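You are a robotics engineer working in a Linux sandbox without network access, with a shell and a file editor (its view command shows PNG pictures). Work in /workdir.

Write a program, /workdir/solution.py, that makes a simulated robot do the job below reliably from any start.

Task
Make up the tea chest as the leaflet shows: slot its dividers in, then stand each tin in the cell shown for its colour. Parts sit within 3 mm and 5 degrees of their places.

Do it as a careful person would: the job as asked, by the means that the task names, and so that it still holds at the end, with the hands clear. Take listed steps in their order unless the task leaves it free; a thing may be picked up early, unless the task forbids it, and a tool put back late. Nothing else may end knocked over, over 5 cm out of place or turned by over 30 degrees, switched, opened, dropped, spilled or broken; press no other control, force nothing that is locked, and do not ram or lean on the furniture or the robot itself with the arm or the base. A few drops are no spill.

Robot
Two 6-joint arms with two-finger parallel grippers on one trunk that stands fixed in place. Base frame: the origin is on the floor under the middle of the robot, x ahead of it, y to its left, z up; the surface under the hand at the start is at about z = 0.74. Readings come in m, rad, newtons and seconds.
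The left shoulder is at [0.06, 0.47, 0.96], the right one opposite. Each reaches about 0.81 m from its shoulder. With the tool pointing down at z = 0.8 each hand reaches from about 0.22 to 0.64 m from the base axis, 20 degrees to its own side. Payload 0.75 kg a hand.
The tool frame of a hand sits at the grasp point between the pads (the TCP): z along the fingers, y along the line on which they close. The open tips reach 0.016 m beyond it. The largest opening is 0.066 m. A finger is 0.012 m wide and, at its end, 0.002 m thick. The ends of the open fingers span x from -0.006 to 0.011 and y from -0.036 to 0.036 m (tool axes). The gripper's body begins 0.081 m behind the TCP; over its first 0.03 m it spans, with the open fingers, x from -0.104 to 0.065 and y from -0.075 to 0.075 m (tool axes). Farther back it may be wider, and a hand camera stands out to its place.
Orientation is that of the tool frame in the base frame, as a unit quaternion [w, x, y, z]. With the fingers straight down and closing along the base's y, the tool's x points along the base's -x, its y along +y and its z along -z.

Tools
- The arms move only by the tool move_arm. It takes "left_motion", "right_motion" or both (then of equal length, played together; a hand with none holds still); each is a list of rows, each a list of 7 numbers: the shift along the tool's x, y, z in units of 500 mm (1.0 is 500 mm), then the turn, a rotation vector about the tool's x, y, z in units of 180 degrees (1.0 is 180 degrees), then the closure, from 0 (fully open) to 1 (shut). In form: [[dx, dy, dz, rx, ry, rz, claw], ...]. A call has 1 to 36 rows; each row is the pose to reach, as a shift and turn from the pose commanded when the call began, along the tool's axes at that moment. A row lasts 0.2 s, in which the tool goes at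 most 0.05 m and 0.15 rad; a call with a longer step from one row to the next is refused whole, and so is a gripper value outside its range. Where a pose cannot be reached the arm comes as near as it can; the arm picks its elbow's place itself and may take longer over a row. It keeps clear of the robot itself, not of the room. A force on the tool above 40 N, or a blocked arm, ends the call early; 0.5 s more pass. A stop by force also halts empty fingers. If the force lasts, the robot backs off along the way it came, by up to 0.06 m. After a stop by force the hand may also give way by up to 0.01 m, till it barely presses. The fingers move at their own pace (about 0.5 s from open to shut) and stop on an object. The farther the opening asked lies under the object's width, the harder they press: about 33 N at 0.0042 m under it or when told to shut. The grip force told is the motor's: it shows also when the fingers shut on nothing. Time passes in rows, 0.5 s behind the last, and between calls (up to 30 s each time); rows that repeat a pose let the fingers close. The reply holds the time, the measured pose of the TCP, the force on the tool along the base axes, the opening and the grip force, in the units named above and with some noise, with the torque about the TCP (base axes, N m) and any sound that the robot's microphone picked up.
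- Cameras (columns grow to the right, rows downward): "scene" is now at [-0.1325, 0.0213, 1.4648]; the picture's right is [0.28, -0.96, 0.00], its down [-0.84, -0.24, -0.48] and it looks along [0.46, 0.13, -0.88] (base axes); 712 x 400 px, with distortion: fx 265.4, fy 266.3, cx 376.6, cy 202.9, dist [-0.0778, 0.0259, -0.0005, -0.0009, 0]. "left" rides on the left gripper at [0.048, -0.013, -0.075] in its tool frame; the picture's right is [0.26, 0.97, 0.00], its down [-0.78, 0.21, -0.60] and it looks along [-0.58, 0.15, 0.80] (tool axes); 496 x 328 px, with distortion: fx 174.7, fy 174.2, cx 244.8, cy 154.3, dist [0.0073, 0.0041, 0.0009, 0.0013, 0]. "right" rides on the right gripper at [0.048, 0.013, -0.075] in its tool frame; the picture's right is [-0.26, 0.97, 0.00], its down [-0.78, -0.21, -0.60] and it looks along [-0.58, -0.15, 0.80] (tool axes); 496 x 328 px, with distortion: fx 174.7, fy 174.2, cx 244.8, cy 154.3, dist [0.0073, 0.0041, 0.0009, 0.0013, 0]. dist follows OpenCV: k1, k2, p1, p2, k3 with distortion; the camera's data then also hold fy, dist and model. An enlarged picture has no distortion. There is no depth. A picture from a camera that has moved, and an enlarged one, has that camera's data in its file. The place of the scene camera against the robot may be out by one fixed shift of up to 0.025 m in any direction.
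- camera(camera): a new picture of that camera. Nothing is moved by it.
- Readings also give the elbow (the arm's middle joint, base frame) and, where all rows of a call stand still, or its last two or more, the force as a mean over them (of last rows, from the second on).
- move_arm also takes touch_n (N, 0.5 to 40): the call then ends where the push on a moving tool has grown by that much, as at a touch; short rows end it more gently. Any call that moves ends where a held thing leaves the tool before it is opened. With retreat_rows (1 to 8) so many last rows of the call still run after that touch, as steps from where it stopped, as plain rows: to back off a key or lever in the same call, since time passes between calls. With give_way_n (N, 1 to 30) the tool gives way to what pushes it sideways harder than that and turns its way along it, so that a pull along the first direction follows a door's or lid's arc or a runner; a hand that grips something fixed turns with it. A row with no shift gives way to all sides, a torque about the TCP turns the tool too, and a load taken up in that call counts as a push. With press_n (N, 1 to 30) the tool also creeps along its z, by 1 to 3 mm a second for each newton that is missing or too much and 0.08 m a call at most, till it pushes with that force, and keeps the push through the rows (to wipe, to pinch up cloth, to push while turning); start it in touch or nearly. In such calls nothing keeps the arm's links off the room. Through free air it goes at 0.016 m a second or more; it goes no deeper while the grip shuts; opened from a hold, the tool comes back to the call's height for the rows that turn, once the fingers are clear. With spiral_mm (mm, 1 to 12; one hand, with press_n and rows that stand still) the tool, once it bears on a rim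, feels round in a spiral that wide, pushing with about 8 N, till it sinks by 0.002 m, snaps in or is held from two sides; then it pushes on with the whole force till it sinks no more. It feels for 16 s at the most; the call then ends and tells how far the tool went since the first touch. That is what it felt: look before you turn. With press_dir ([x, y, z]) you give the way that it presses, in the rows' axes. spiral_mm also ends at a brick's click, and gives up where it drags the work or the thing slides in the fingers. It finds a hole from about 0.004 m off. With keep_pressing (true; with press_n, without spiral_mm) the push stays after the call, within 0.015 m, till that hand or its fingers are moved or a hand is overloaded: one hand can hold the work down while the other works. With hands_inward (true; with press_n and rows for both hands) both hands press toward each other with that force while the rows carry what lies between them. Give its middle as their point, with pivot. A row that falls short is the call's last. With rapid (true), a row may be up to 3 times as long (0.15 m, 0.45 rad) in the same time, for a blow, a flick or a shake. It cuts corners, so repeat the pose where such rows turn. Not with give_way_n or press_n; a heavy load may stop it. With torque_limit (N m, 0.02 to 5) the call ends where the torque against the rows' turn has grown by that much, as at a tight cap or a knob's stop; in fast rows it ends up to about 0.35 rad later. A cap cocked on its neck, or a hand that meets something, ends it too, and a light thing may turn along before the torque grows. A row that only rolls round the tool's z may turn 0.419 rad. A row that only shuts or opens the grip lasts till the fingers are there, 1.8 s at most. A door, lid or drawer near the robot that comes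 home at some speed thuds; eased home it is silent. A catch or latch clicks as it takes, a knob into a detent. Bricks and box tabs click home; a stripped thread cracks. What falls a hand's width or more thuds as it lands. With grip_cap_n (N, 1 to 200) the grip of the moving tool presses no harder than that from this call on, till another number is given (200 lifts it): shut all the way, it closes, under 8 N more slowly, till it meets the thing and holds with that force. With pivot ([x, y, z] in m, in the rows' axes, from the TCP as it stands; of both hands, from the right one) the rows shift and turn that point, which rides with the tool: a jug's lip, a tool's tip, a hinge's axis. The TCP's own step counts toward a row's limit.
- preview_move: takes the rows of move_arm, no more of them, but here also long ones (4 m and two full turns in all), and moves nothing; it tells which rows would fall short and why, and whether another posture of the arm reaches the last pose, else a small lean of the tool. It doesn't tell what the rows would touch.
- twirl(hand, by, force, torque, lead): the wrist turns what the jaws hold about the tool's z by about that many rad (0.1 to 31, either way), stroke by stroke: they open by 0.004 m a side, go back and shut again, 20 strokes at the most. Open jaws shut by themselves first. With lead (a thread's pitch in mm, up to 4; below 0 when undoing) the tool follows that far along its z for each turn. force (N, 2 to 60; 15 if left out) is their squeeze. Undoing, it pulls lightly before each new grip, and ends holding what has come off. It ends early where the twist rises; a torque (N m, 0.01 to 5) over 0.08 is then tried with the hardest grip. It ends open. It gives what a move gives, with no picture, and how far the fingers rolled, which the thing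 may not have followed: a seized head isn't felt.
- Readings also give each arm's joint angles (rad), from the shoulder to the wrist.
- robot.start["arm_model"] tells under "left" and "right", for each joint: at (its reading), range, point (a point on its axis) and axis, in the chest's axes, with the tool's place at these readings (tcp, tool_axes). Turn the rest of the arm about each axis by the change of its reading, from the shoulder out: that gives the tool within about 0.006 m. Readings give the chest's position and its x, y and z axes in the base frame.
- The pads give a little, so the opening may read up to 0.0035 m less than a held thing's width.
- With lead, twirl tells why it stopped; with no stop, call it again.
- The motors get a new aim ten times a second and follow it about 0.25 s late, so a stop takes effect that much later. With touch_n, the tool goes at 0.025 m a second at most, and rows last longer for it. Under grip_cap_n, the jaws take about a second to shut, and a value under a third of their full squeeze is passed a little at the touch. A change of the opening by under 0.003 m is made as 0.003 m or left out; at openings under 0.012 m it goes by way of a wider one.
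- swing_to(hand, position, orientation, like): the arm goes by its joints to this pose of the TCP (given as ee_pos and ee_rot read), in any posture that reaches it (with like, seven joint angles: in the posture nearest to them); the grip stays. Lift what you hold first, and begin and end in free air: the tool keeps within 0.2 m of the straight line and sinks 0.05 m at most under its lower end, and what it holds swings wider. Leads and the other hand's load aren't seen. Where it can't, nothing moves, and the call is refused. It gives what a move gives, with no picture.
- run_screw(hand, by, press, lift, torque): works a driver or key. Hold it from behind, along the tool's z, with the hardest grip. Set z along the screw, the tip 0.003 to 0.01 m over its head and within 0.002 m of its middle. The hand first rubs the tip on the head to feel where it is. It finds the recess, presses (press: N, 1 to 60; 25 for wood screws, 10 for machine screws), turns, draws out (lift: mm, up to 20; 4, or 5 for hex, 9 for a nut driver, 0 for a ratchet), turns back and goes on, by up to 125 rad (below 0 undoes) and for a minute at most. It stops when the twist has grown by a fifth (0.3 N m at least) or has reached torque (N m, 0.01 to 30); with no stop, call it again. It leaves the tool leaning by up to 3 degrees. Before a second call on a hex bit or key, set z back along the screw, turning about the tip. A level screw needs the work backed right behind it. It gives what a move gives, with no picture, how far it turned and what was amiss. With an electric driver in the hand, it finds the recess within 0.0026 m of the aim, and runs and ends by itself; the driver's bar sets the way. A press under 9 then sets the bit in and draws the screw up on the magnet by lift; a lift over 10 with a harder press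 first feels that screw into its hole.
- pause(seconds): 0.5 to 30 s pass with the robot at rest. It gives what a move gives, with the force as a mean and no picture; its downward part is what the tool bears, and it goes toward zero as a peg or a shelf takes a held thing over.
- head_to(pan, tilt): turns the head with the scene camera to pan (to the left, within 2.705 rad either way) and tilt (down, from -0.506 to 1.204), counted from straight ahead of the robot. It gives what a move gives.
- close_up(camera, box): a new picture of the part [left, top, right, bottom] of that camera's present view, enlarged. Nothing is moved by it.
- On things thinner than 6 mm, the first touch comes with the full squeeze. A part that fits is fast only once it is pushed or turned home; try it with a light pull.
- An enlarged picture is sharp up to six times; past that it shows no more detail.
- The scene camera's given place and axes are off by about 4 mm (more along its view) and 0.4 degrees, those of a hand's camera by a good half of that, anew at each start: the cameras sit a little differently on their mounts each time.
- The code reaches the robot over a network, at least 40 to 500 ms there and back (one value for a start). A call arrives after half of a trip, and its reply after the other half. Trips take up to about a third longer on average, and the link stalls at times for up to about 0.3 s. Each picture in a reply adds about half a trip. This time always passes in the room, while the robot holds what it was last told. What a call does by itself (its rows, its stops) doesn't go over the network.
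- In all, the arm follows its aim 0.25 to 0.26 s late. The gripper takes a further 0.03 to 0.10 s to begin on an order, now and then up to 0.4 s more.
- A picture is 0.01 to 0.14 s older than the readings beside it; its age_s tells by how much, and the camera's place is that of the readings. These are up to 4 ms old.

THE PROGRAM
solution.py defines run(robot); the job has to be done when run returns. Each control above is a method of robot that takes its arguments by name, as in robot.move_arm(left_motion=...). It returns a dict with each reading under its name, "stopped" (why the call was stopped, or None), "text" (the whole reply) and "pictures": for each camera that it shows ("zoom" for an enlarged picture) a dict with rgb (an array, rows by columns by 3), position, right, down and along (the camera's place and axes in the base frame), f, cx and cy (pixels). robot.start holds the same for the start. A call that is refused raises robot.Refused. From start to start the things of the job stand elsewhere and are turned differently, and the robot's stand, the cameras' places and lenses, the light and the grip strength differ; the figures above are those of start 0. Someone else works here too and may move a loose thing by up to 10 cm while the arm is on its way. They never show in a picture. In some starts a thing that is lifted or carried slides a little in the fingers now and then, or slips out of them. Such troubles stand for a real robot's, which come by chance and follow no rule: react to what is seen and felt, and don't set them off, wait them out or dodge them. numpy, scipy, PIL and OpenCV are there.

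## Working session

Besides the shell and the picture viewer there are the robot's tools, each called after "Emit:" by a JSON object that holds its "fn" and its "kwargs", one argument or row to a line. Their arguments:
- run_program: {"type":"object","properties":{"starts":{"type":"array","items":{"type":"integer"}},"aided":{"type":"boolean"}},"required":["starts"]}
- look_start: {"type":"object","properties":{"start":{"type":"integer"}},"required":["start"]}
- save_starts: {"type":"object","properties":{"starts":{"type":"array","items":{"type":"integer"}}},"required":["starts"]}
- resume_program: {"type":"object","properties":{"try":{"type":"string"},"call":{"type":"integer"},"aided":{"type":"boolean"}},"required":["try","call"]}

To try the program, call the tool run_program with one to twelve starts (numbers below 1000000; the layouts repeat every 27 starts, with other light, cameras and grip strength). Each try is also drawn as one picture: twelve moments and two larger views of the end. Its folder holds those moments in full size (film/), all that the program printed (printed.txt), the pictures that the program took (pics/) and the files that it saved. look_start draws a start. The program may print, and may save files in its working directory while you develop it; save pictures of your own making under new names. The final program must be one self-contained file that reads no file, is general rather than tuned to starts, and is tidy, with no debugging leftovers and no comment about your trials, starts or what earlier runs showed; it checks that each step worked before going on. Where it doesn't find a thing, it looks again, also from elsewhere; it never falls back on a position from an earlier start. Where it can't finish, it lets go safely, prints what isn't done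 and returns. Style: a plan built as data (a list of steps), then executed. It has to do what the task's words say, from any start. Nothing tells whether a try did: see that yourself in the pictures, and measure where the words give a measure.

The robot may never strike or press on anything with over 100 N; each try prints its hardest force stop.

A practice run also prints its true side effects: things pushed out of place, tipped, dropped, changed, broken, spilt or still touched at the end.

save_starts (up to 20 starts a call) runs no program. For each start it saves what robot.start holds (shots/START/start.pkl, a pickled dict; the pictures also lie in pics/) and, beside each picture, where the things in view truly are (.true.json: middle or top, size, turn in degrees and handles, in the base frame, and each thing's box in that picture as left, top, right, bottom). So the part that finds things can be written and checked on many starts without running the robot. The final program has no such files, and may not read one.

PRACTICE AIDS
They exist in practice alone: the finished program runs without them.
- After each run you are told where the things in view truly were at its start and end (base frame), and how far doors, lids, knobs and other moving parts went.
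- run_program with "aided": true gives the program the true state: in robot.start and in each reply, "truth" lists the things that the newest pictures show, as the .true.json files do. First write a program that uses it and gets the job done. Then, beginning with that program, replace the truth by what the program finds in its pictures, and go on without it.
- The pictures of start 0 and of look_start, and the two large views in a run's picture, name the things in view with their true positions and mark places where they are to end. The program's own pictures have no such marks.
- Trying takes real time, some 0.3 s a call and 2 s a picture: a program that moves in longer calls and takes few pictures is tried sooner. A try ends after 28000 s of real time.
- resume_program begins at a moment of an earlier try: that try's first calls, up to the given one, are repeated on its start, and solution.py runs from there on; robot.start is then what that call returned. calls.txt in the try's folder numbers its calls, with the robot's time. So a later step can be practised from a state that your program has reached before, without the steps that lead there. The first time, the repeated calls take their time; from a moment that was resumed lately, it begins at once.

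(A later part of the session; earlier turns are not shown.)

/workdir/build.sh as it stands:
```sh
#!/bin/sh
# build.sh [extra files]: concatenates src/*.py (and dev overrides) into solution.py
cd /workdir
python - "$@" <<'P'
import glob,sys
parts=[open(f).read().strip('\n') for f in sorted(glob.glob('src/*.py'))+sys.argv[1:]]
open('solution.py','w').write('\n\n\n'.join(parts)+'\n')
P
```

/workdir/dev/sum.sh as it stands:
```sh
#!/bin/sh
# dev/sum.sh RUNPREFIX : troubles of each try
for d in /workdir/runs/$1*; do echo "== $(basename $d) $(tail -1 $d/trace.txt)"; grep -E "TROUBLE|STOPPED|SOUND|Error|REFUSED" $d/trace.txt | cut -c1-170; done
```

```bash
cd /workdir && ./build.sh dev/trace.py && cp -r src dev/src_044
```

```text
(no output)
```

Emit:
{"fn": "run_program", "kwargs": {
  "starts": [152,153,154,155,156,157,158,159,160,161],
  "aided": true
}}

```text
start 152: the program ran to its end; ended at 1040 s after 666 calls; force stops 0; side effects: none; picture: runs/044_start152/film.png
truly, at the start (base frame, m): bamboo tea chest middle [0.359, 0.073, 0.763], turned 66.0 degrees; long divider middle [0.506, 0.376, 0.766], turned -87.0 degrees; short divider middle [0.399, 0.369, 0.766], turned -87.0 degrees; short divider middle [0.435, 0.371, 0.766], turned -87.0 degrees; short divider middle [0.47, 0.373, 0.766], turned -87.0 degrees; green tea tin middle [0.257, -0.365, 0.773], turned 115.0 degrees; yellow tea tin middle [0.582, -0.237, 0.773], turned -174.0 degrees; red tea tin middle [0.514, 0.007, 0.773], turned 88.0 degrees; cream tea tin middle [0.504, -0.293, 0.773], turned 154.0 degrees; blue tea tin middle [0.36, -0.148, 0.773], turned -56.0 degrees; black tea tin middle [0.474, -0.138, 0.773], turned 90.0 degrees; orange tea tin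 middle [0.407, -0.256, 0.773], turned 93.0 degrees; purple tea tin middle [0.258, -0.168, 0.773], turned 65.0 degrees; divider stand middle [0.452, 0.372, 0.749], turned -87.0 degrees; leaflet middle [0.737, 0.095, 0.873], turned -89.0 degrees
truly, at the end (base frame, m): bamboo tea chest middle [0.362, 0.072, 0.763], turned 66.0 degrees; long divider middle [0.362, 0.071, 0.767], turned -114.0 degrees; short divider middle [0.383, 0.121, 0.767], turned -24.0 degrees; short divider middle [0.361, 0.071, 0.767], turned -24.0 degrees; short divider middle [0.34, 0.023, 0.767], turned -24.0 degrees; green tea tin middle [0.304, 0.011, 0.78], turned -164.0 degrees; yellow tea tin middle [0.327, 0.059, 0.78], turned 176.0 degrees; red tea tin middle [0.348, 0.105, 0.78], turned 79.0 degrees; cream tea tin middle [0.37, 0.154, 0.78], turned 86.0 degrees; blue tea tin middle [0.354, -0.011, 0.78], turned -50.0 degrees; black tea tin middle [0.375, 0.036, 0.78], turned 96.0 degrees; orange tea tin middle [0.396, 0.084, 0.78], turned 99.0 degrees; purple tea tin middle [0.417, 0.135, 0.78], turned -34.0 degrees; black roller middle [0.26, -0.81, 0.752], turned -90.0 degrees; divider stand middle [0.457, 0.373, 0.749], turned -88.0 degrees; rusty roller middle [0.36, -0.82, 0.752], turned -90.0 degrees

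start 153: the program ran to its end; ended at 1001 s after 630 calls; force stops 0; side effects: none; picture: runs/044_start153/film.png
truly, at the start (base frame, m): bamboo tea chest middle [0.435, -0.025, 0.763], turned -9.0 degrees; long divider middle [0.561, 0.176, 0.766], turned -76.0 degrees; short divider middle [0.456, 0.149, 0.766], turned -76.0 degrees; short divider middle [0.491, 0.158, 0.766], turned -76.0 degrees; short divider middle [0.526, 0.167, 0.766], turned -76.0 degrees; green tea tin middle [0.611, -0.226, 0.773], turned -118.0 degrees; yellow tea tin middle [0.313, -0.211, 0.773], turned -154.0 degrees; red tea tin middle [0.572, -0.342, 0.773], turned 117.0 degrees; cream tea tin middle [0.399, -0.263, 0.773], turned -89.0 degrees; blue tea tin middle [0.412, -0.167, 0.773], turned 134.0 degrees; black tea tin middle [0.529, -0.249, 0.773], turned -146.0 degrees; orange tea tin middle [0.363, -0.333, 0.773], turned 12.0 degrees; purple tea tin middle [0.444, -0.411, 0.773], turned -168.0 degrees; divider stand middle [0.508, 0.163, 0.749], turned -76.0 degrees
truly, at the end (base frame, m): bamboo tea chest middle [0.424, -0.018, 0.763], turned -3.0 degrees; long divider middle [0.425, -0.017, 0.767], turned -3.0 degrees; short divider middle [0.477, -0.02, 0.767], turned -93.0 degrees; short divider middle [0.425, -0.017, 0.767], turned -93.0 degrees; short divider middle [0.372, -0.014, 0.767], turned -93.0 degrees; green tea tin middle [0.346, 0.014, 0.78], turned -106.0 degrees; yellow tea tin middle [0.4, 0.01, 0.78], turned -172.0 degrees; red tea tin middle [0.452, 0.007, 0.78], turned 145.0 degrees; cream tea tin middle [0.506, 0.006, 0.78], turned -40.0 degrees; blue tea tin middle [0.344, -0.04, 0.78], turned 128.0 degrees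; black tea tin middle [0.398, -0.042, 0.78], turned -134.0 degrees; orange tea tin middle [0.449, -0.046, 0.78], turned 9.0 degrees; purple tea tin middle [0.504, -0.048, 0.78], turned -141.0 degrees

start 154: the program ran to its end; ended at 1070 s after 684 calls; force stops 0; side effects: none; picture: runs/044_start154/film.png
truly, at the start (base frame, m): bamboo tea chest middle [0.466, -0.031, 0.763], turned -107.0 degrees; long divider middle [0.347, 0.236, 0.766], turned -98.0 degrees; short divider middle [0.24, 0.251, 0.766], turned -98.0 degrees; short divider middle [0.276, 0.246, 0.766], turned -98.0 degrees; short divider middle [0.312, 0.241, 0.766], turned -98.0 degrees; green tea tin middle [0.468, -0.205, 0.773], turned 73.0 degrees; yellow tea tin middle [0.362, -0.343, 0.773], turned 83.0 degrees; red tea tin middle [0.389, -0.246, 0.773], turned 68.0 degrees; cream tea tin middle [0.383, -0.49, 0.773], turned -171.0 degrees; blue tea tin middle [0.244, -0.294, 0.773], turned 89.0 degrees; black tea tin middle [0.488, -0.297, 0.773], turned 6.0 degrees; orange tea tin middle [0.309, -0.209, 0.773], turned -158.0 degrees; purple tea tin middle [0.261, -0.023, 0.773], turned 4.0 degrees; divider stand middle [0.294, 0.243, 0.749], turned -98.0 degrees; leaflet middle [0.736, -0.048, 0.873], turned -95.0 degrees
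truly, at the end (base frame, m): bamboo tea chest middle [0.442, -0.008, 0.763], turned -109.0 degrees; long divider middle [0.443, -0.008, 0.767], turned -109.0 degrees; short divider middle [0.425, -0.058, 0.767], turned -19.0 degrees; short divider middle [0.443, -0.008, 0.767], turned -20.0 degrees; short divider middle [0.46, 0.041, 0.767], turned -19.0 degrees; green tea tin middle [0.493, 0.058, 0.78], turned 69.0 degrees; yellow tea tin middle [0.477, 0.006, 0.78], turned 89.0 degrees; red tea tin middle [0.458, -0.042, 0.78], turned 63.0 degrees; cream tea tin middle [0.442, -0.091, 0.78], turned -130.0 degrees; blue tea tin middle [0.444, 0.074, 0.78], turned 149.0 degrees; black tea tin middle [0.428, 0.025, 0.78], turned 16.0 degrees; orange tea tin middle [0.411, -0.024, 0.78], turned -177.0 degrees; purple tea tin middle [0.392, -0.075, 0.78], turned -56.0 degrees

start 155: the program ran to its end; ended at 908 s after 597 calls; force stops 0; side effects: none; picture: runs/044_start155/film.png
truly, at the start (base frame, m): bamboo tea chest middle [0.298, 0.03, 0.763], turned -66.0 degrees; long divider middle [0.381, 0.285, 0.766], turned -75.0 degrees; short divider middle [0.276, 0.258, 0.766], turned -75.0 degrees; short divider middle [0.311, 0.267, 0.766], turned -75.0 degrees; short divider middle [0.346, 0.276, 0.766], turned -75.0 degrees; green tea tin middle [0.269, -0.206, 0.773], turned -176.0 degrees; yellow tea tin middle [0.441, -0.09, 0.773], turned 85.0 degrees; red tea tin middle [0.347, -0.162, 0.773], turned 85.0 degrees; cream tea tin middle [0.511, -0.377, 0.773], turned 72.0 degrees; blue tea tin middle [0.453, 0.078, 0.773], turned -160.0 degrees; black tea tin middle [0.268, -0.289, 0.773], turned -130.0 degrees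; orange tea tin middle [0.243, -0.451, 0.773], turned -68.0 degrees; purple tea tin middle [0.433, -0.164, 0.773], turned 56.0 degrees; divider stand middle [0.329, 0.271, 0.749], turned -75.0 degrees; leaflet middle [0.654, 0.025, 0.873], turned -81.0 degrees
truly, at the end (base frame, m): bamboo tea chest middle [0.295, 0.033, 0.763], turned -66.0 degrees; long divider middle [0.295, 0.032, 0.767], turned -66.0 degrees; short divider middle [0.317, -0.016, 0.767], turned 24.0 degrees; short divider middle [0.296, 0.032, 0.767], turned 24.0 degrees; short divider middle [0.274, 0.081, 0.767], turned 24.0 degrees; green tea tin middle [0.287, 0.115, 0.78], turned 160.0 degrees; yellow tea tin middle [0.31, 0.066, 0.78], turned 108.0 degrees; red tea tin middle [0.331, 0.019, 0.78], turned 109.0 degrees; cream tea tin middle [0.353, -0.03, 0.78], turned 125.0 degrees; blue tea tin middle [0.24, 0.095, 0.78], turned 179.0 degrees; black tea tin middle [0.261, 0.046, 0.78], turned -91.0 degrees; orange tea tin middle [0.283, -0.001, 0.78], turned -149.0 degrees; purple tea tin middle [0.304, -0.05, 0.78], turned 80.0 degrees; divider stand middle [0.327, 0.271, 0.749], turned -76.0 degrees

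start 156: the program ran to its end; ended at 1134 s after 647 calls; force stops 0; side effects: none; picture: runs/044_start156/film.png
truly, at the start (base frame, m): bamboo tea chest middle [0.369, 0.222, 0.763], turned 81.0 degrees; long divider middle [0.339, 0.481, 0.766], turned -62.0 degrees; short divider middle [0.244, 0.429, 0.766], turned -62.0 degrees; short divider middle [0.276, 0.446, 0.766], turned -62.0 degrees; short divider middle [0.308, 0.464, 0.766], turned -62.0 degrees; green tea tin middle [0.553, 0.23, 0.773], turned -99.0 degrees; yellow tea tin middle [0.349, -0.084, 0.773], turned -12.0 degrees; red tea tin middle [0.268, -0.101, 0.773], turned 125.0 degrees; cream tea tin middle [0.57, 0.1, 0.773], turned 115.0 degrees; blue tea tin middle [0.441, 0.04, 0.773], turned 52.0 degrees; black tea tin middle [0.256, 0.013, 0.773], turned -107.0 degrees; orange tea tin middle [0.458, -0.121, 0.773], turned 148.0 degrees; purple tea tin middle [0.337, -0.271, 0.773], turned 123.0 degrees; divider stand middle [0.292, 0.455, 0.749], turned -62.0 degrees; leaflet middle [0.738, 0.152, 0.873], turned -87.0 degrees
truly, at the end (base frame, m): bamboo tea chest middle [0.365, 0.223, 0.763], turned 82.0 degrees; long divider middle [0.365, 0.223, 0.767], turned -98.0 degrees; short divider middle [0.372, 0.275, 0.767], turned -8.0 degrees; short divider middle [0.364, 0.224, 0.767], turned -8.0 degrees; short divider middle [0.357, 0.17, 0.767], turned -8.0 degrees; green tea tin middle [0.327, 0.149, 0.78], turned -107.0 degrees; yellow tea tin middle [0.333, 0.201, 0.78], turned -6.0 degrees; red tea tin middle [0.341, 0.253, 0.78], turned -124.0 degrees; cream tea tin middle [0.351, 0.305, 0.78], turned 91.0 degrees; blue tea tin middle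 [0.38, 0.141, 0.78], turned 30.0 degrees; black tea tin middle [0.386, 0.194, 0.78], turned -86.0 degrees; orange tea tin middle [0.395, 0.245, 0.78], turned -176.0 degrees; purple tea tin middle [0.402, 0.298, 0.78], turned 145.0 degrees; divider stand middle [0.291, 0.454, 0.749], turned -62.0 degrees; black roller middle [0.26, -0.71, 0.752], turned -90.0 degrees; rusty roller middle [0.36, -0.72, 0.752], turned -90.0 degrees

start 157: the program ran to its end; ended at 1158 s after 724 calls; force stops 0; side effects: none; picture: runs/044_start157/film.png
truly, at the start (base frame, m): bamboo tea chest middle [0.457, 0.079, 0.763], turned -20.0 degrees; long divider middle [0.428, 0.298, 0.766], turned -60.0 degrees; short divider middle [0.335, 0.245, 0.766], turned -60.0 degrees; short divider middle [0.366, 0.263, 0.766], turned -60.0 degrees; short divider middle [0.397, 0.281, 0.766], turned -60.0 degrees; green tea tin middle [0.47, -0.069, 0.773], turned 49.0 degrees; yellow tea tin middle [0.33, -0.245, 0.773], turned -60.0 degrees; red tea tin middle [0.596, -0.299, 0.773], turned -93.0 degrees; cream tea tin middle [0.414, -0.254, 0.773], turned -154.0 degrees; blue tea tin middle [0.409, -0.455, 0.773], turned 167.0 degrees; black tea tin middle [0.378, -0.127, 0.773], turned -43.0 degrees; orange tea tin middle [0.28, -0.098, 0.773], turned 158.0 degrees; purple tea tin middle [0.425, -0.362, 0.773], turned -1.0 degrees; divider stand middle [0.381, 0.272, 0.749], turned -60.0 degrees
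truly, at the end (base frame, m): bamboo tea chest middle [0.458, 0.074, 0.763], turned -7.0 degrees; long divider middle [0.458, 0.074, 0.767], turned -7.0 degrees; short divider middle [0.511, 0.068, 0.767], turned -97.0 degrees; short divider middle [0.458, 0.074, 0.767], turned -97.0 degrees; short divider middle [0.406, 0.081, 0.767], turned -97.0 degrees; green tea tin middle [0.382, 0.11, 0.78], turned 133.0 degrees; yellow tea tin middle [0.436, 0.104, 0.78], turned 8.0 degrees; red tea tin middle [0.488, 0.096, 0.78], turned -41.0 degrees; cream tea tin middle [0.542, 0.091, 0.78], turned -116.0 degrees; blue tea tin middle [0.375, 0.059, 0.78], turned -171.0 degrees; black tea tin middle [0.428, 0.051, 0.78], turned -65.0 degrees; orange tea tin middle [0.481, 0.045, 0.78], turned -164.0 degrees; purple tea tin middle [0.534, 0.038, 0.78], turned 53.0 degrees

start 158: the program ran to its end; ended at 1184 s after 685 calls; force stops 0; side effects: none; picture: runs/044_start158/film.png
truly, at the start (base frame, m): bamboo tea chest middle [0.319, 0.161, 0.763], turned 22.0 degrees; long divider middle [0.566, 0.333, 0.766], turned -90.0 degrees; short divider middle [0.458, 0.333, 0.766], turned -90.0 degrees; short divider middle [0.494, 0.333, 0.766], turned -90.0 degrees; short divider middle [0.53, 0.333, 0.766], turned -90.0 degrees; green tea tin middle [0.473, -0.329, 0.773], turned 158.0 degrees; yellow tea tin middle [0.538, -0.243, 0.773], turned -15.0 degrees; red tea tin middle [0.521, 0.056, 0.773], turned 158.0 degrees; cream tea tin middle [0.376, -0.057, 0.773], turned 114.0 degrees; blue tea tin middle [0.434, 0.023, 0.773], turned -94.0 degrees; black tea tin middle [0.415, -0.133, 0.773], turned 102.0 degrees; orange tea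 tin middle [0.274, -0.346, 0.773], turned 90.0 degrees; purple tea tin middle [0.258, -0.129, 0.773], turned -155.0 degrees; divider stand middle [0.512, 0.333, 0.749], turned -90.0 degrees
truly, at the end (base frame, m): bamboo tea chest middle [0.319, 0.156, 0.763], turned 24.0 degrees; long divider middle [0.319, 0.156, 0.767], turned 24.0 degrees; short divider middle [0.367, 0.178, 0.767], turned -66.0 degrees; short divider middle [0.318, 0.157, 0.767], turned -66.0 degrees; short divider middle [0.27, 0.135, 0.767], turned -66.0 degrees; green tea tin middle [0.235, 0.149, 0.78], turned 107.0 degrees; yellow tea tin middle [0.283, 0.171, 0.78], turned 55.0 degrees; red tea tin middle [0.331, 0.193, 0.78], turned -177.0 degrees; cream tea tin middle [0.381, 0.212, 0.78], turned 152.0 degrees; blue tea tin middle [0.257, 0.101, 0.78], turned -70.0 degrees; black tea tin middle [0.304, 0.122, 0.78], turned 126.0 degrees; orange tea tin middle [0.354, 0.144, 0.78], turned 69.0 degrees; purple tea tin middle [0.403, 0.166, 0.78], turned 170.0 degrees; black roller middle [0.26, -0.81, 0.752], turned -90.0 degrees; rusty roller middle [0.36, -0.82, 0.752], turned -90.0 degrees

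start 159: the program ran to its end; ended at 999 s after 631 calls; force stops 0; side effects: none; picture: runs/044_start159/film.png
truly, at the start (base frame, m): bamboo tea chest middle [0.384, 0.06, 0.763], turned -90.0 degrees; long divider middle [0.407, 0.347, 0.766], turned -81.0 degrees; short divider middle [0.3, 0.329, 0.766], turned -81.0 degrees; short divider middle [0.336, 0.335, 0.766], turned -81.0 degrees; short divider middle [0.371, 0.341, 0.766], turned -81.0 degrees; green tea tin middle [0.305, -0.124, 0.773], turned 23.0 degrees; yellow tea tin middle [0.367, -0.327, 0.773], turned -4.0 degrees; red tea tin middle [0.481, -0.135, 0.773], turned 138.0 degrees; cream tea tin middle [0.391, -0.114, 0.773], turned 160.0 degrees; blue tea tin middle [0.529, 0.143, 0.773], turned 127.0 degrees; black tea tin middle [0.247, 0.087, 0.773], turned -58.0 degrees; orange tea tin middle [0.485, -0.338, 0.773], turned -7.0 degrees; purple tea tin middle [0.367, -0.2, 0.773], turned -100.0 degrees; divider stand middle [0.353, 0.338, 0.749], turned -81.0 degrees; leaflet middle [0.701, 0.047, 0.873], turned -91.0 degrees
truly, at the end (base frame, m): bamboo tea chest middle [0.383, 0.064, 0.763], turned -90.0 degrees; long divider middle [0.383, 0.064, 0.767], turned -90.0 degrees; short divider middle [0.383, 0.01, 0.767], turned 0.0 degrees; short divider middle [0.383, 0.063, 0.767], turned 0.0 degrees; short divider middle [0.384, 0.116, 0.767], turned 0.0 degrees; green tea tin middle [0.41, 0.143, 0.78], turned -53.0 degrees; yellow tea tin middle [0.409, 0.091, 0.78], turned 86.0 degrees; red tea tin middle [0.408, 0.037, 0.78], turned 152.0 degrees; cream tea tin middle [0.41, -0.016, 0.78], turned 159.0 degrees; blue tea tin middle [0.358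, 0.143, 0.78], turned 111.0 degrees; black tea tin middle [0.357, 0.09, 0.78], turned -74.0 degrees; orange tea tin middle [0.357, 0.037, 0.78], turned 24.0 degrees; purple tea tin middle [0.356, -0.016, 0.78], turned -102.0 degrees; divider stand middle [0.352, 0.338, 0.749], turned -81.0 degrees; black roller middle [0.26, -0.81, 0.752], turned -90.0 degrees; rusty roller middle [0.36, -0.82, 0.752], turned -90.0 degrees

start 160: the program ran to its end; ended at 1020 s after 634 calls; force stops 0; side effects: none; picture: runs/044_start160/film.png
truly, at the start (base frame, m): bamboo tea chest middle [0.384, 0.01, 0.763], turned -90.0 degrees; long divider middle [0.528, 0.315, 0.766], turned -67.0 degrees; short divider middle [0.428, 0.273, 0.766], turned -67.0 degrees; short divider middle [0.461, 0.287, 0.766], turned -67.0 degrees; short divider middle [0.494, 0.301, 0.766], turned -67.0 degrees; green tea tin middle [0.263, -0.116, 0.773], turned -78.0 degrees; yellow tea tin middle [0.235, -0.033, 0.773], turned 152.0 degrees; red tea tin middle [0.519, 0.001, 0.773], turned 88.0 degrees; cream tea tin middle [0.48, -0.243, 0.773], turned -93.0 degrees; blue tea tin middle [0.542, 0.128, 0.773], turned -146.0 degrees; black tea tin middle [0.343, -0.238, 0.773], turned -77.0 degrees; orange tea tin middle [0.232, -0.458, 0.773], turned 100.0 degrees; purple tea tin middle [0.347, -0.4, 0.773], turned 98.0 degrees; divider stand middle [0.478, 0.294, 0.749], turned -67.0 degrees; leaflet middle [0.729, -0.033, 0.873], turned -86.0 degrees
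truly, at the end (base frame, m): bamboo tea chest middle [0.385, 0.018, 0.763], turned -88.0 degrees; long divider middle [0.386, 0.018, 0.767], turned -88.0 degrees; short divider middle [0.388, -0.036, 0.767], turned 2.0 degrees; short divider middle [0.386, 0.017, 0.767], turned 2.0 degrees; short divider middle [0.385, 0.07, 0.767], turned 2.0 degrees; green tea tin middle [0.41, 0.099, 0.78], turned -47.0 degrees; yellow tea tin middle [0.414, 0.045, 0.78], turned 105.0 degrees; red tea tin middle [0.412, -0.007, 0.78], turned 74.0 degrees; cream tea tin middle [0.415, -0.063, 0.78], turned -77.0 degrees; blue tea tin middle [0.357, 0.097, 0.78], turned -160.0 degrees; black tea tin middle [0.359, 0.043, 0.78], turned -76.0 degrees; orange tea tin middle [0.362, -0.009, 0.78], turned -10.0 degrees; purple tea tin middle [0.363, -0.062, 0.78], turned 130.0 degrees; black roller middle [0.26, -0.86, 0.752], turned -90.0 degrees

start 161: the program ran to its end; ended at 1084 s after 623 calls; force stops 0; side effects: none; picture: runs/044_start161/film.png
truly, at the start (base frame, m): bamboo tea chest middle [0.402, 0.008, 0.763], turned -167.0 degrees; long divider middle [0.353, 0.334, 0.766], turned -67.0 degrees; short divider middle [0.254, 0.292, 0.766], turned -67.0 degrees; short divider middle [0.287, 0.306, 0.766], turned -67.0 degrees; short divider middle [0.32, 0.32, 0.766], turned -67.0 degrees; green tea tin middle [0.232, -0.143, 0.773], turned -23.0 degrees; yellow tea tin middle [0.28, -0.25, 0.773], turned 58.0 degrees; red tea tin middle [0.351, -0.351, 0.773], turned -124.0 degrees; cream tea tin middle [0.252, -0.448, 0.773], turned -57.0 degrees; blue tea tin middle [0.501, -0.3, 0.773], turned -91.0 degrees; black tea tin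 middle [0.509, -0.223, 0.773], turned 64.0 degrees; orange tea tin middle [0.305, -0.161, 0.773], turned 11.0 degrees; purple tea tin middle [0.5, -0.148, 0.773], turned 180.0 degrees; divider stand middle [0.304, 0.313, 0.749], turned -67.0 degrees; leaflet middle [0.715, -0.028, 0.873], turned -92.0 degrees
truly, at the end (base frame, m): bamboo tea chest middle [0.4, 0.013, 0.763], turned -166.0 degrees; long divider middle [0.4, 0.013, 0.767], turned 14.0 degrees; short divider middle [0.349, 0.0, 0.767], turned -76.0 degrees; short divider middle [0.4, 0.012, 0.767], turned -76.0 degrees; short divider middle [0.452, 0.025, 0.767], turned -76.0 degrees; green tea tin middle [0.483, 0.006, 0.78], turned -129.0 degrees; yellow tea tin middle [0.433, -0.006, 0.78], turned 42.0 degrees; red tea tin middle [0.38, -0.02, 0.78], turned -81.0 degrees; cream tea tin middle [0.33, -0.032, 0.78], turned -104.0 degrees; blue tea tin middle [0.47, 0.056, 0.78], turned -34.0 degrees; black tea tin middle [0.419, 0.045, 0.78], turned 77.0 degrees; orange tea tin middle [0.367, 0.032, 0.78], turned 25.0 degrees; purple tea tin middle [0.317, 0.019, 0.78], turned -152.0 degrees; divider stand middle [0.301, 0.312, 0.749], turned -67.0 degrees
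```

```bash
cd /workdir; dev/sum.sh 044 | uniq | head -50; python dev/final.py 044; cat runs/044_*/printed.txt | head; cat dev/precise.py | head -30
```

```text
== 044_start152 [666 1038s] END real 998
[592 920s] TROUBLE the red tin is not where it was expected
== 044_start153 [630 999s] END real 952
[300 514s] TROUBLE the cream tin is not where it was expected
== 044_start154 [684 1069s] END real 1003
[532 844s] TROUBLE the blue tin slid in the fingers
== 044_start155 [597 907s] END real 871
== 044_start156 [647 1132s] END real 1020
== 044_start157 [724 1157s] END real 1076
== 044_start158 [685 1182s] END real 1059
== 044_start159 [631 997s] END real 941
[403 648s] TROUBLE the orange tin slid in the fingers
== 044_start160 [634 1018s] END real 968
[347 581s] TROUBLE the orange tin slid in the fingers
== 044_start161 [623 1082s] END real 996
044_start152 [1.7 0.4 2.1 1.4 0.4 1.1 1.7 1.9] z [0.78] div z [0.767] tilt 0
044_start153 [1.4 1.1 0.2 2.1 0.8 2.1 0.2 2.1] z [0.78] div z [0.767] tilt 0
044_start154 [0.5 2.8 0.5 1.1 2.1 2.5 2.7 1. ] z [0.78] div z [0.767] tilt 0
044_start155 [1.4 2.5 1.2 1.9 1.6 1.1 1.7 1. ] z [0.78] div z [0.767] tilt 0
044_start156 [1.2 2.1 1.4 1.2 0.5 1.8 0.6 0.3] z [0.78] div z [0.767] tilt 0
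044_start157 [0.3 1.2 1.2 1.9 1.8 0.5 0.5 0.3] z [0.78] div z [0.767] tilt 0
044_start158 [1.3 1.9 2.5 0.6 1.6 1.9 1.4 2. ] z [0.78] div z [0.767] tilt 0
044_start159 [0.7 0.7 1.6 0.7 1.6 0.7 0.7 0.7] z [0.78] div z [0.767] tilt 0
044_start160 [1.4 3.5 0.7 2.6 1.3 1.5 2.6 1.8] z [0.78] div z [0.767] tilt 0
044_start161 [0.8 0.9 1.1 0.7 2.1 0.3 0.9 0.7] z [0.78] div z [0.767] tilt 0
80 mean [0.3 0.8] rms [0.9 1.2] pct [1.3 2.2 2.9]
import sys,re; sys.path.insert(0,'/workdir/dev')
from dbg import *
def raw(f,F=None):
    F=(f.freedoms if F is None else F).copy(); F[:,:3]-=np.cross(F[:,3:],f.about); return F
def measure(run):
    L=open(f'/workdir/runs/{run}/trace.txt').read(); L=L[L.rindex('scan bamboo'):]
    ks=[(int(k),n) for k,n in re.findall(r'fit(\d+) (\w+) v1',L) if n in TINS]
    out={}
    if not ks: return out
    f=load_fit(run,ks[0][0]); v=f.views[0][0]; ch=f.others[0].pose; allb=f.movers+f.others
    tins=[b for b in allb if isinstance(b.shape,Tin)]; rest=[b for b in allb if not isinstance(b.shape,Tin)]
    r=Fitter([v],rest[:1],anywhere(ch.p,MM,.2*DEG),(),rest[1:]+tins).run(); tins=moved(tins,r.move); rest=moved(rest,r.move); ch=r.move@ch
    for b in tins:
        g=Fitter([v],[b],np.vstack([slides(X*2*MM,Y*2*MM,Z*.1*MM),swivels(b.pose.p,X*.1*DEG,Y*.1*DEG)]),rest+[t for t in tins if t is not b]).run()
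        c=b.pose(Tin.centre); out[[k for k in TINS if TINS[k] is b.shape][0]]=((g.move(c)-c)@ch.R*1e3)[:2]
    return out
if __name__=='__main__':
  A=[];E=[]
  cells=dict(zip('green yellow red cream blue black orange purple'.split(),CELLS))
  for r in sorted(glob.glob('/workdir/runs/%s_*'%sys.argv[1])):
    run=r.split('/')[-1]
    o=measure(run); print(run,' '.join('%s(%.1f %.1f)'%(k[:3],*v) for k,v in o.items())); A+=list(o.values())
    log,_=pickle.load(open(r+'/log2.pkl','rb')); tr=[x['truth'] for n,k,x in log if x.get('truth') and sum('tin' in t['name'] for t in x['truth'])>=8 and any('chest' in t['name'] for t in x['truth'])]
    if tr and o:
        tr=tr[-1]; c=[t for t in tr if 'chest' in t['name']][0]; ch=on_table(*c['centre'][:2],c['yaw']*DEG)
        E+=[o[t['name'].split()[0]]-(ch.inv()(t['centre'])-cells[t['name'].split()[0]])[:2]*1e3 for t in tr if 'tea tin' in t['name'] and t['name'].split()[0] in o]
  A=np.array(A);E=np.array(E); print('rms',np.sqrt((A**2).mean(0)),'radii',np.sort(np.hypot(*A.T))[-12:],'med',np.median(np.hypot(*A.T))); print('vs truth',E.mean(0),E.std(0))
```

```bash
cd /workdir && python dev/precise.py 044; grep -h centred runs/044_start160/trace.txt
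```

```text
044_start152 bla(-0.4 -1.0) blu(0.5 -0.9) gre(1.0 1.2) ora(-1.2 -0.2) pur(1.2 0.3) yel(1.0 -0.5) cre(-0.3 -2.0) red(-0.7 -1.6)
044_start153 bla(1.3 0.7) cre(0.5 0.7) pur(1.6 0.0) red(-0.0 -0.9) ora(0.0 -0.9) yel(0.7 -0.7) gre(0.2 0.5) blu(0.7 -0.1)
044_start154 bla(-0.2 2.3) yel(1.5 0.8) gre(0.6 -0.6) red(-0.0 -0.9) ora(-0.7 1.9) blu(1.1 0.2) cre(-0.7 0.5) pur(0.0 1.0)
044_start155 bla(0.5 0.4) red(0.7 0.3) cre(1.1 1.1) ora(-0.0 1.1) pur(0.1 0.6) blu(-0.5 0.8) gre(0.8 -1.1) yel(1.9 -0.2)
044_start156 bla(0.7 1.3) blu(0.7 -0.9) cre(0.6 -1.4) gre(1.4 0.2) ora(-0.6 -0.9) pur(0.5 -0.3) red(0.3 0.3) yel(0.8 0.8)
044_start157 bla(0.4 0.2) pur(0.6 -0.3) cre(1.5 0.2) ora(0.7 0.0) red(0.5 -1.2) yel(1.0 0.6) blu(-0.9 1.2) gre(-0.1 0.1)
044_start158 bla(-1.1 0.5) blu(0.7 0.4) cre(0.3 -1.0) gre(-0.4 0.5) ora(0.9 0.4) pur(1.3 0.4) red(-0.2 1.1) yel(-0.2 1.2)
044_start159 bla(0.4 -0.2) cre(0.1 1.8) red(0.0 -0.7) pur(0.2 0.5) ora(0.7 0.7) yel(-0.7 -0.2) blu(-0.2 0.7) gre(-0.0 0.4)
044_start160 bla(0.2 0.7) red(-1.1 -0.6) ora(-0.6 1.9) yel(-0.3 2.2) cre(1.9 0.9) pur(-0.3 1.4) gre(-1.3 0.2) blu(-0.6 0.4)
044_start161 bla(-0.1 -0.5) gre(0.4 -0.2) yel(-1.4 -0.8) blu(0.8 1.0) red(-0.0 0.2) ora(0.2 -0.3) pur(-0.5 0.0) cre(-1.6 -0.4)
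rms [0.8 0.9] radii [1.58 1.65 1.73 1.77 1.85 1.96 1.98 2.   2.06 2.07 2.22 2.36] med 1.091958756891791
vs truth [-0.04 -0.56] [0.49 0.53]
[321 540s] centred [-0.24  0.77  0.65]
[394 658s] centred [ 0.44 -0.06  1.53]
[431 719s] centred [0.29 0.15 0.85]
[469 773s] centred [-0.29 -0.35  0.31]
[509 834s] centred [-0.07  0.16  0.81]
[545 886s] centred [0.38 0.15 1.1 ]
[587 949s] centred [-0.63 -0.52  0.66]
[625 1005s] centred [-0.26 -0.02  0.1 ]
```

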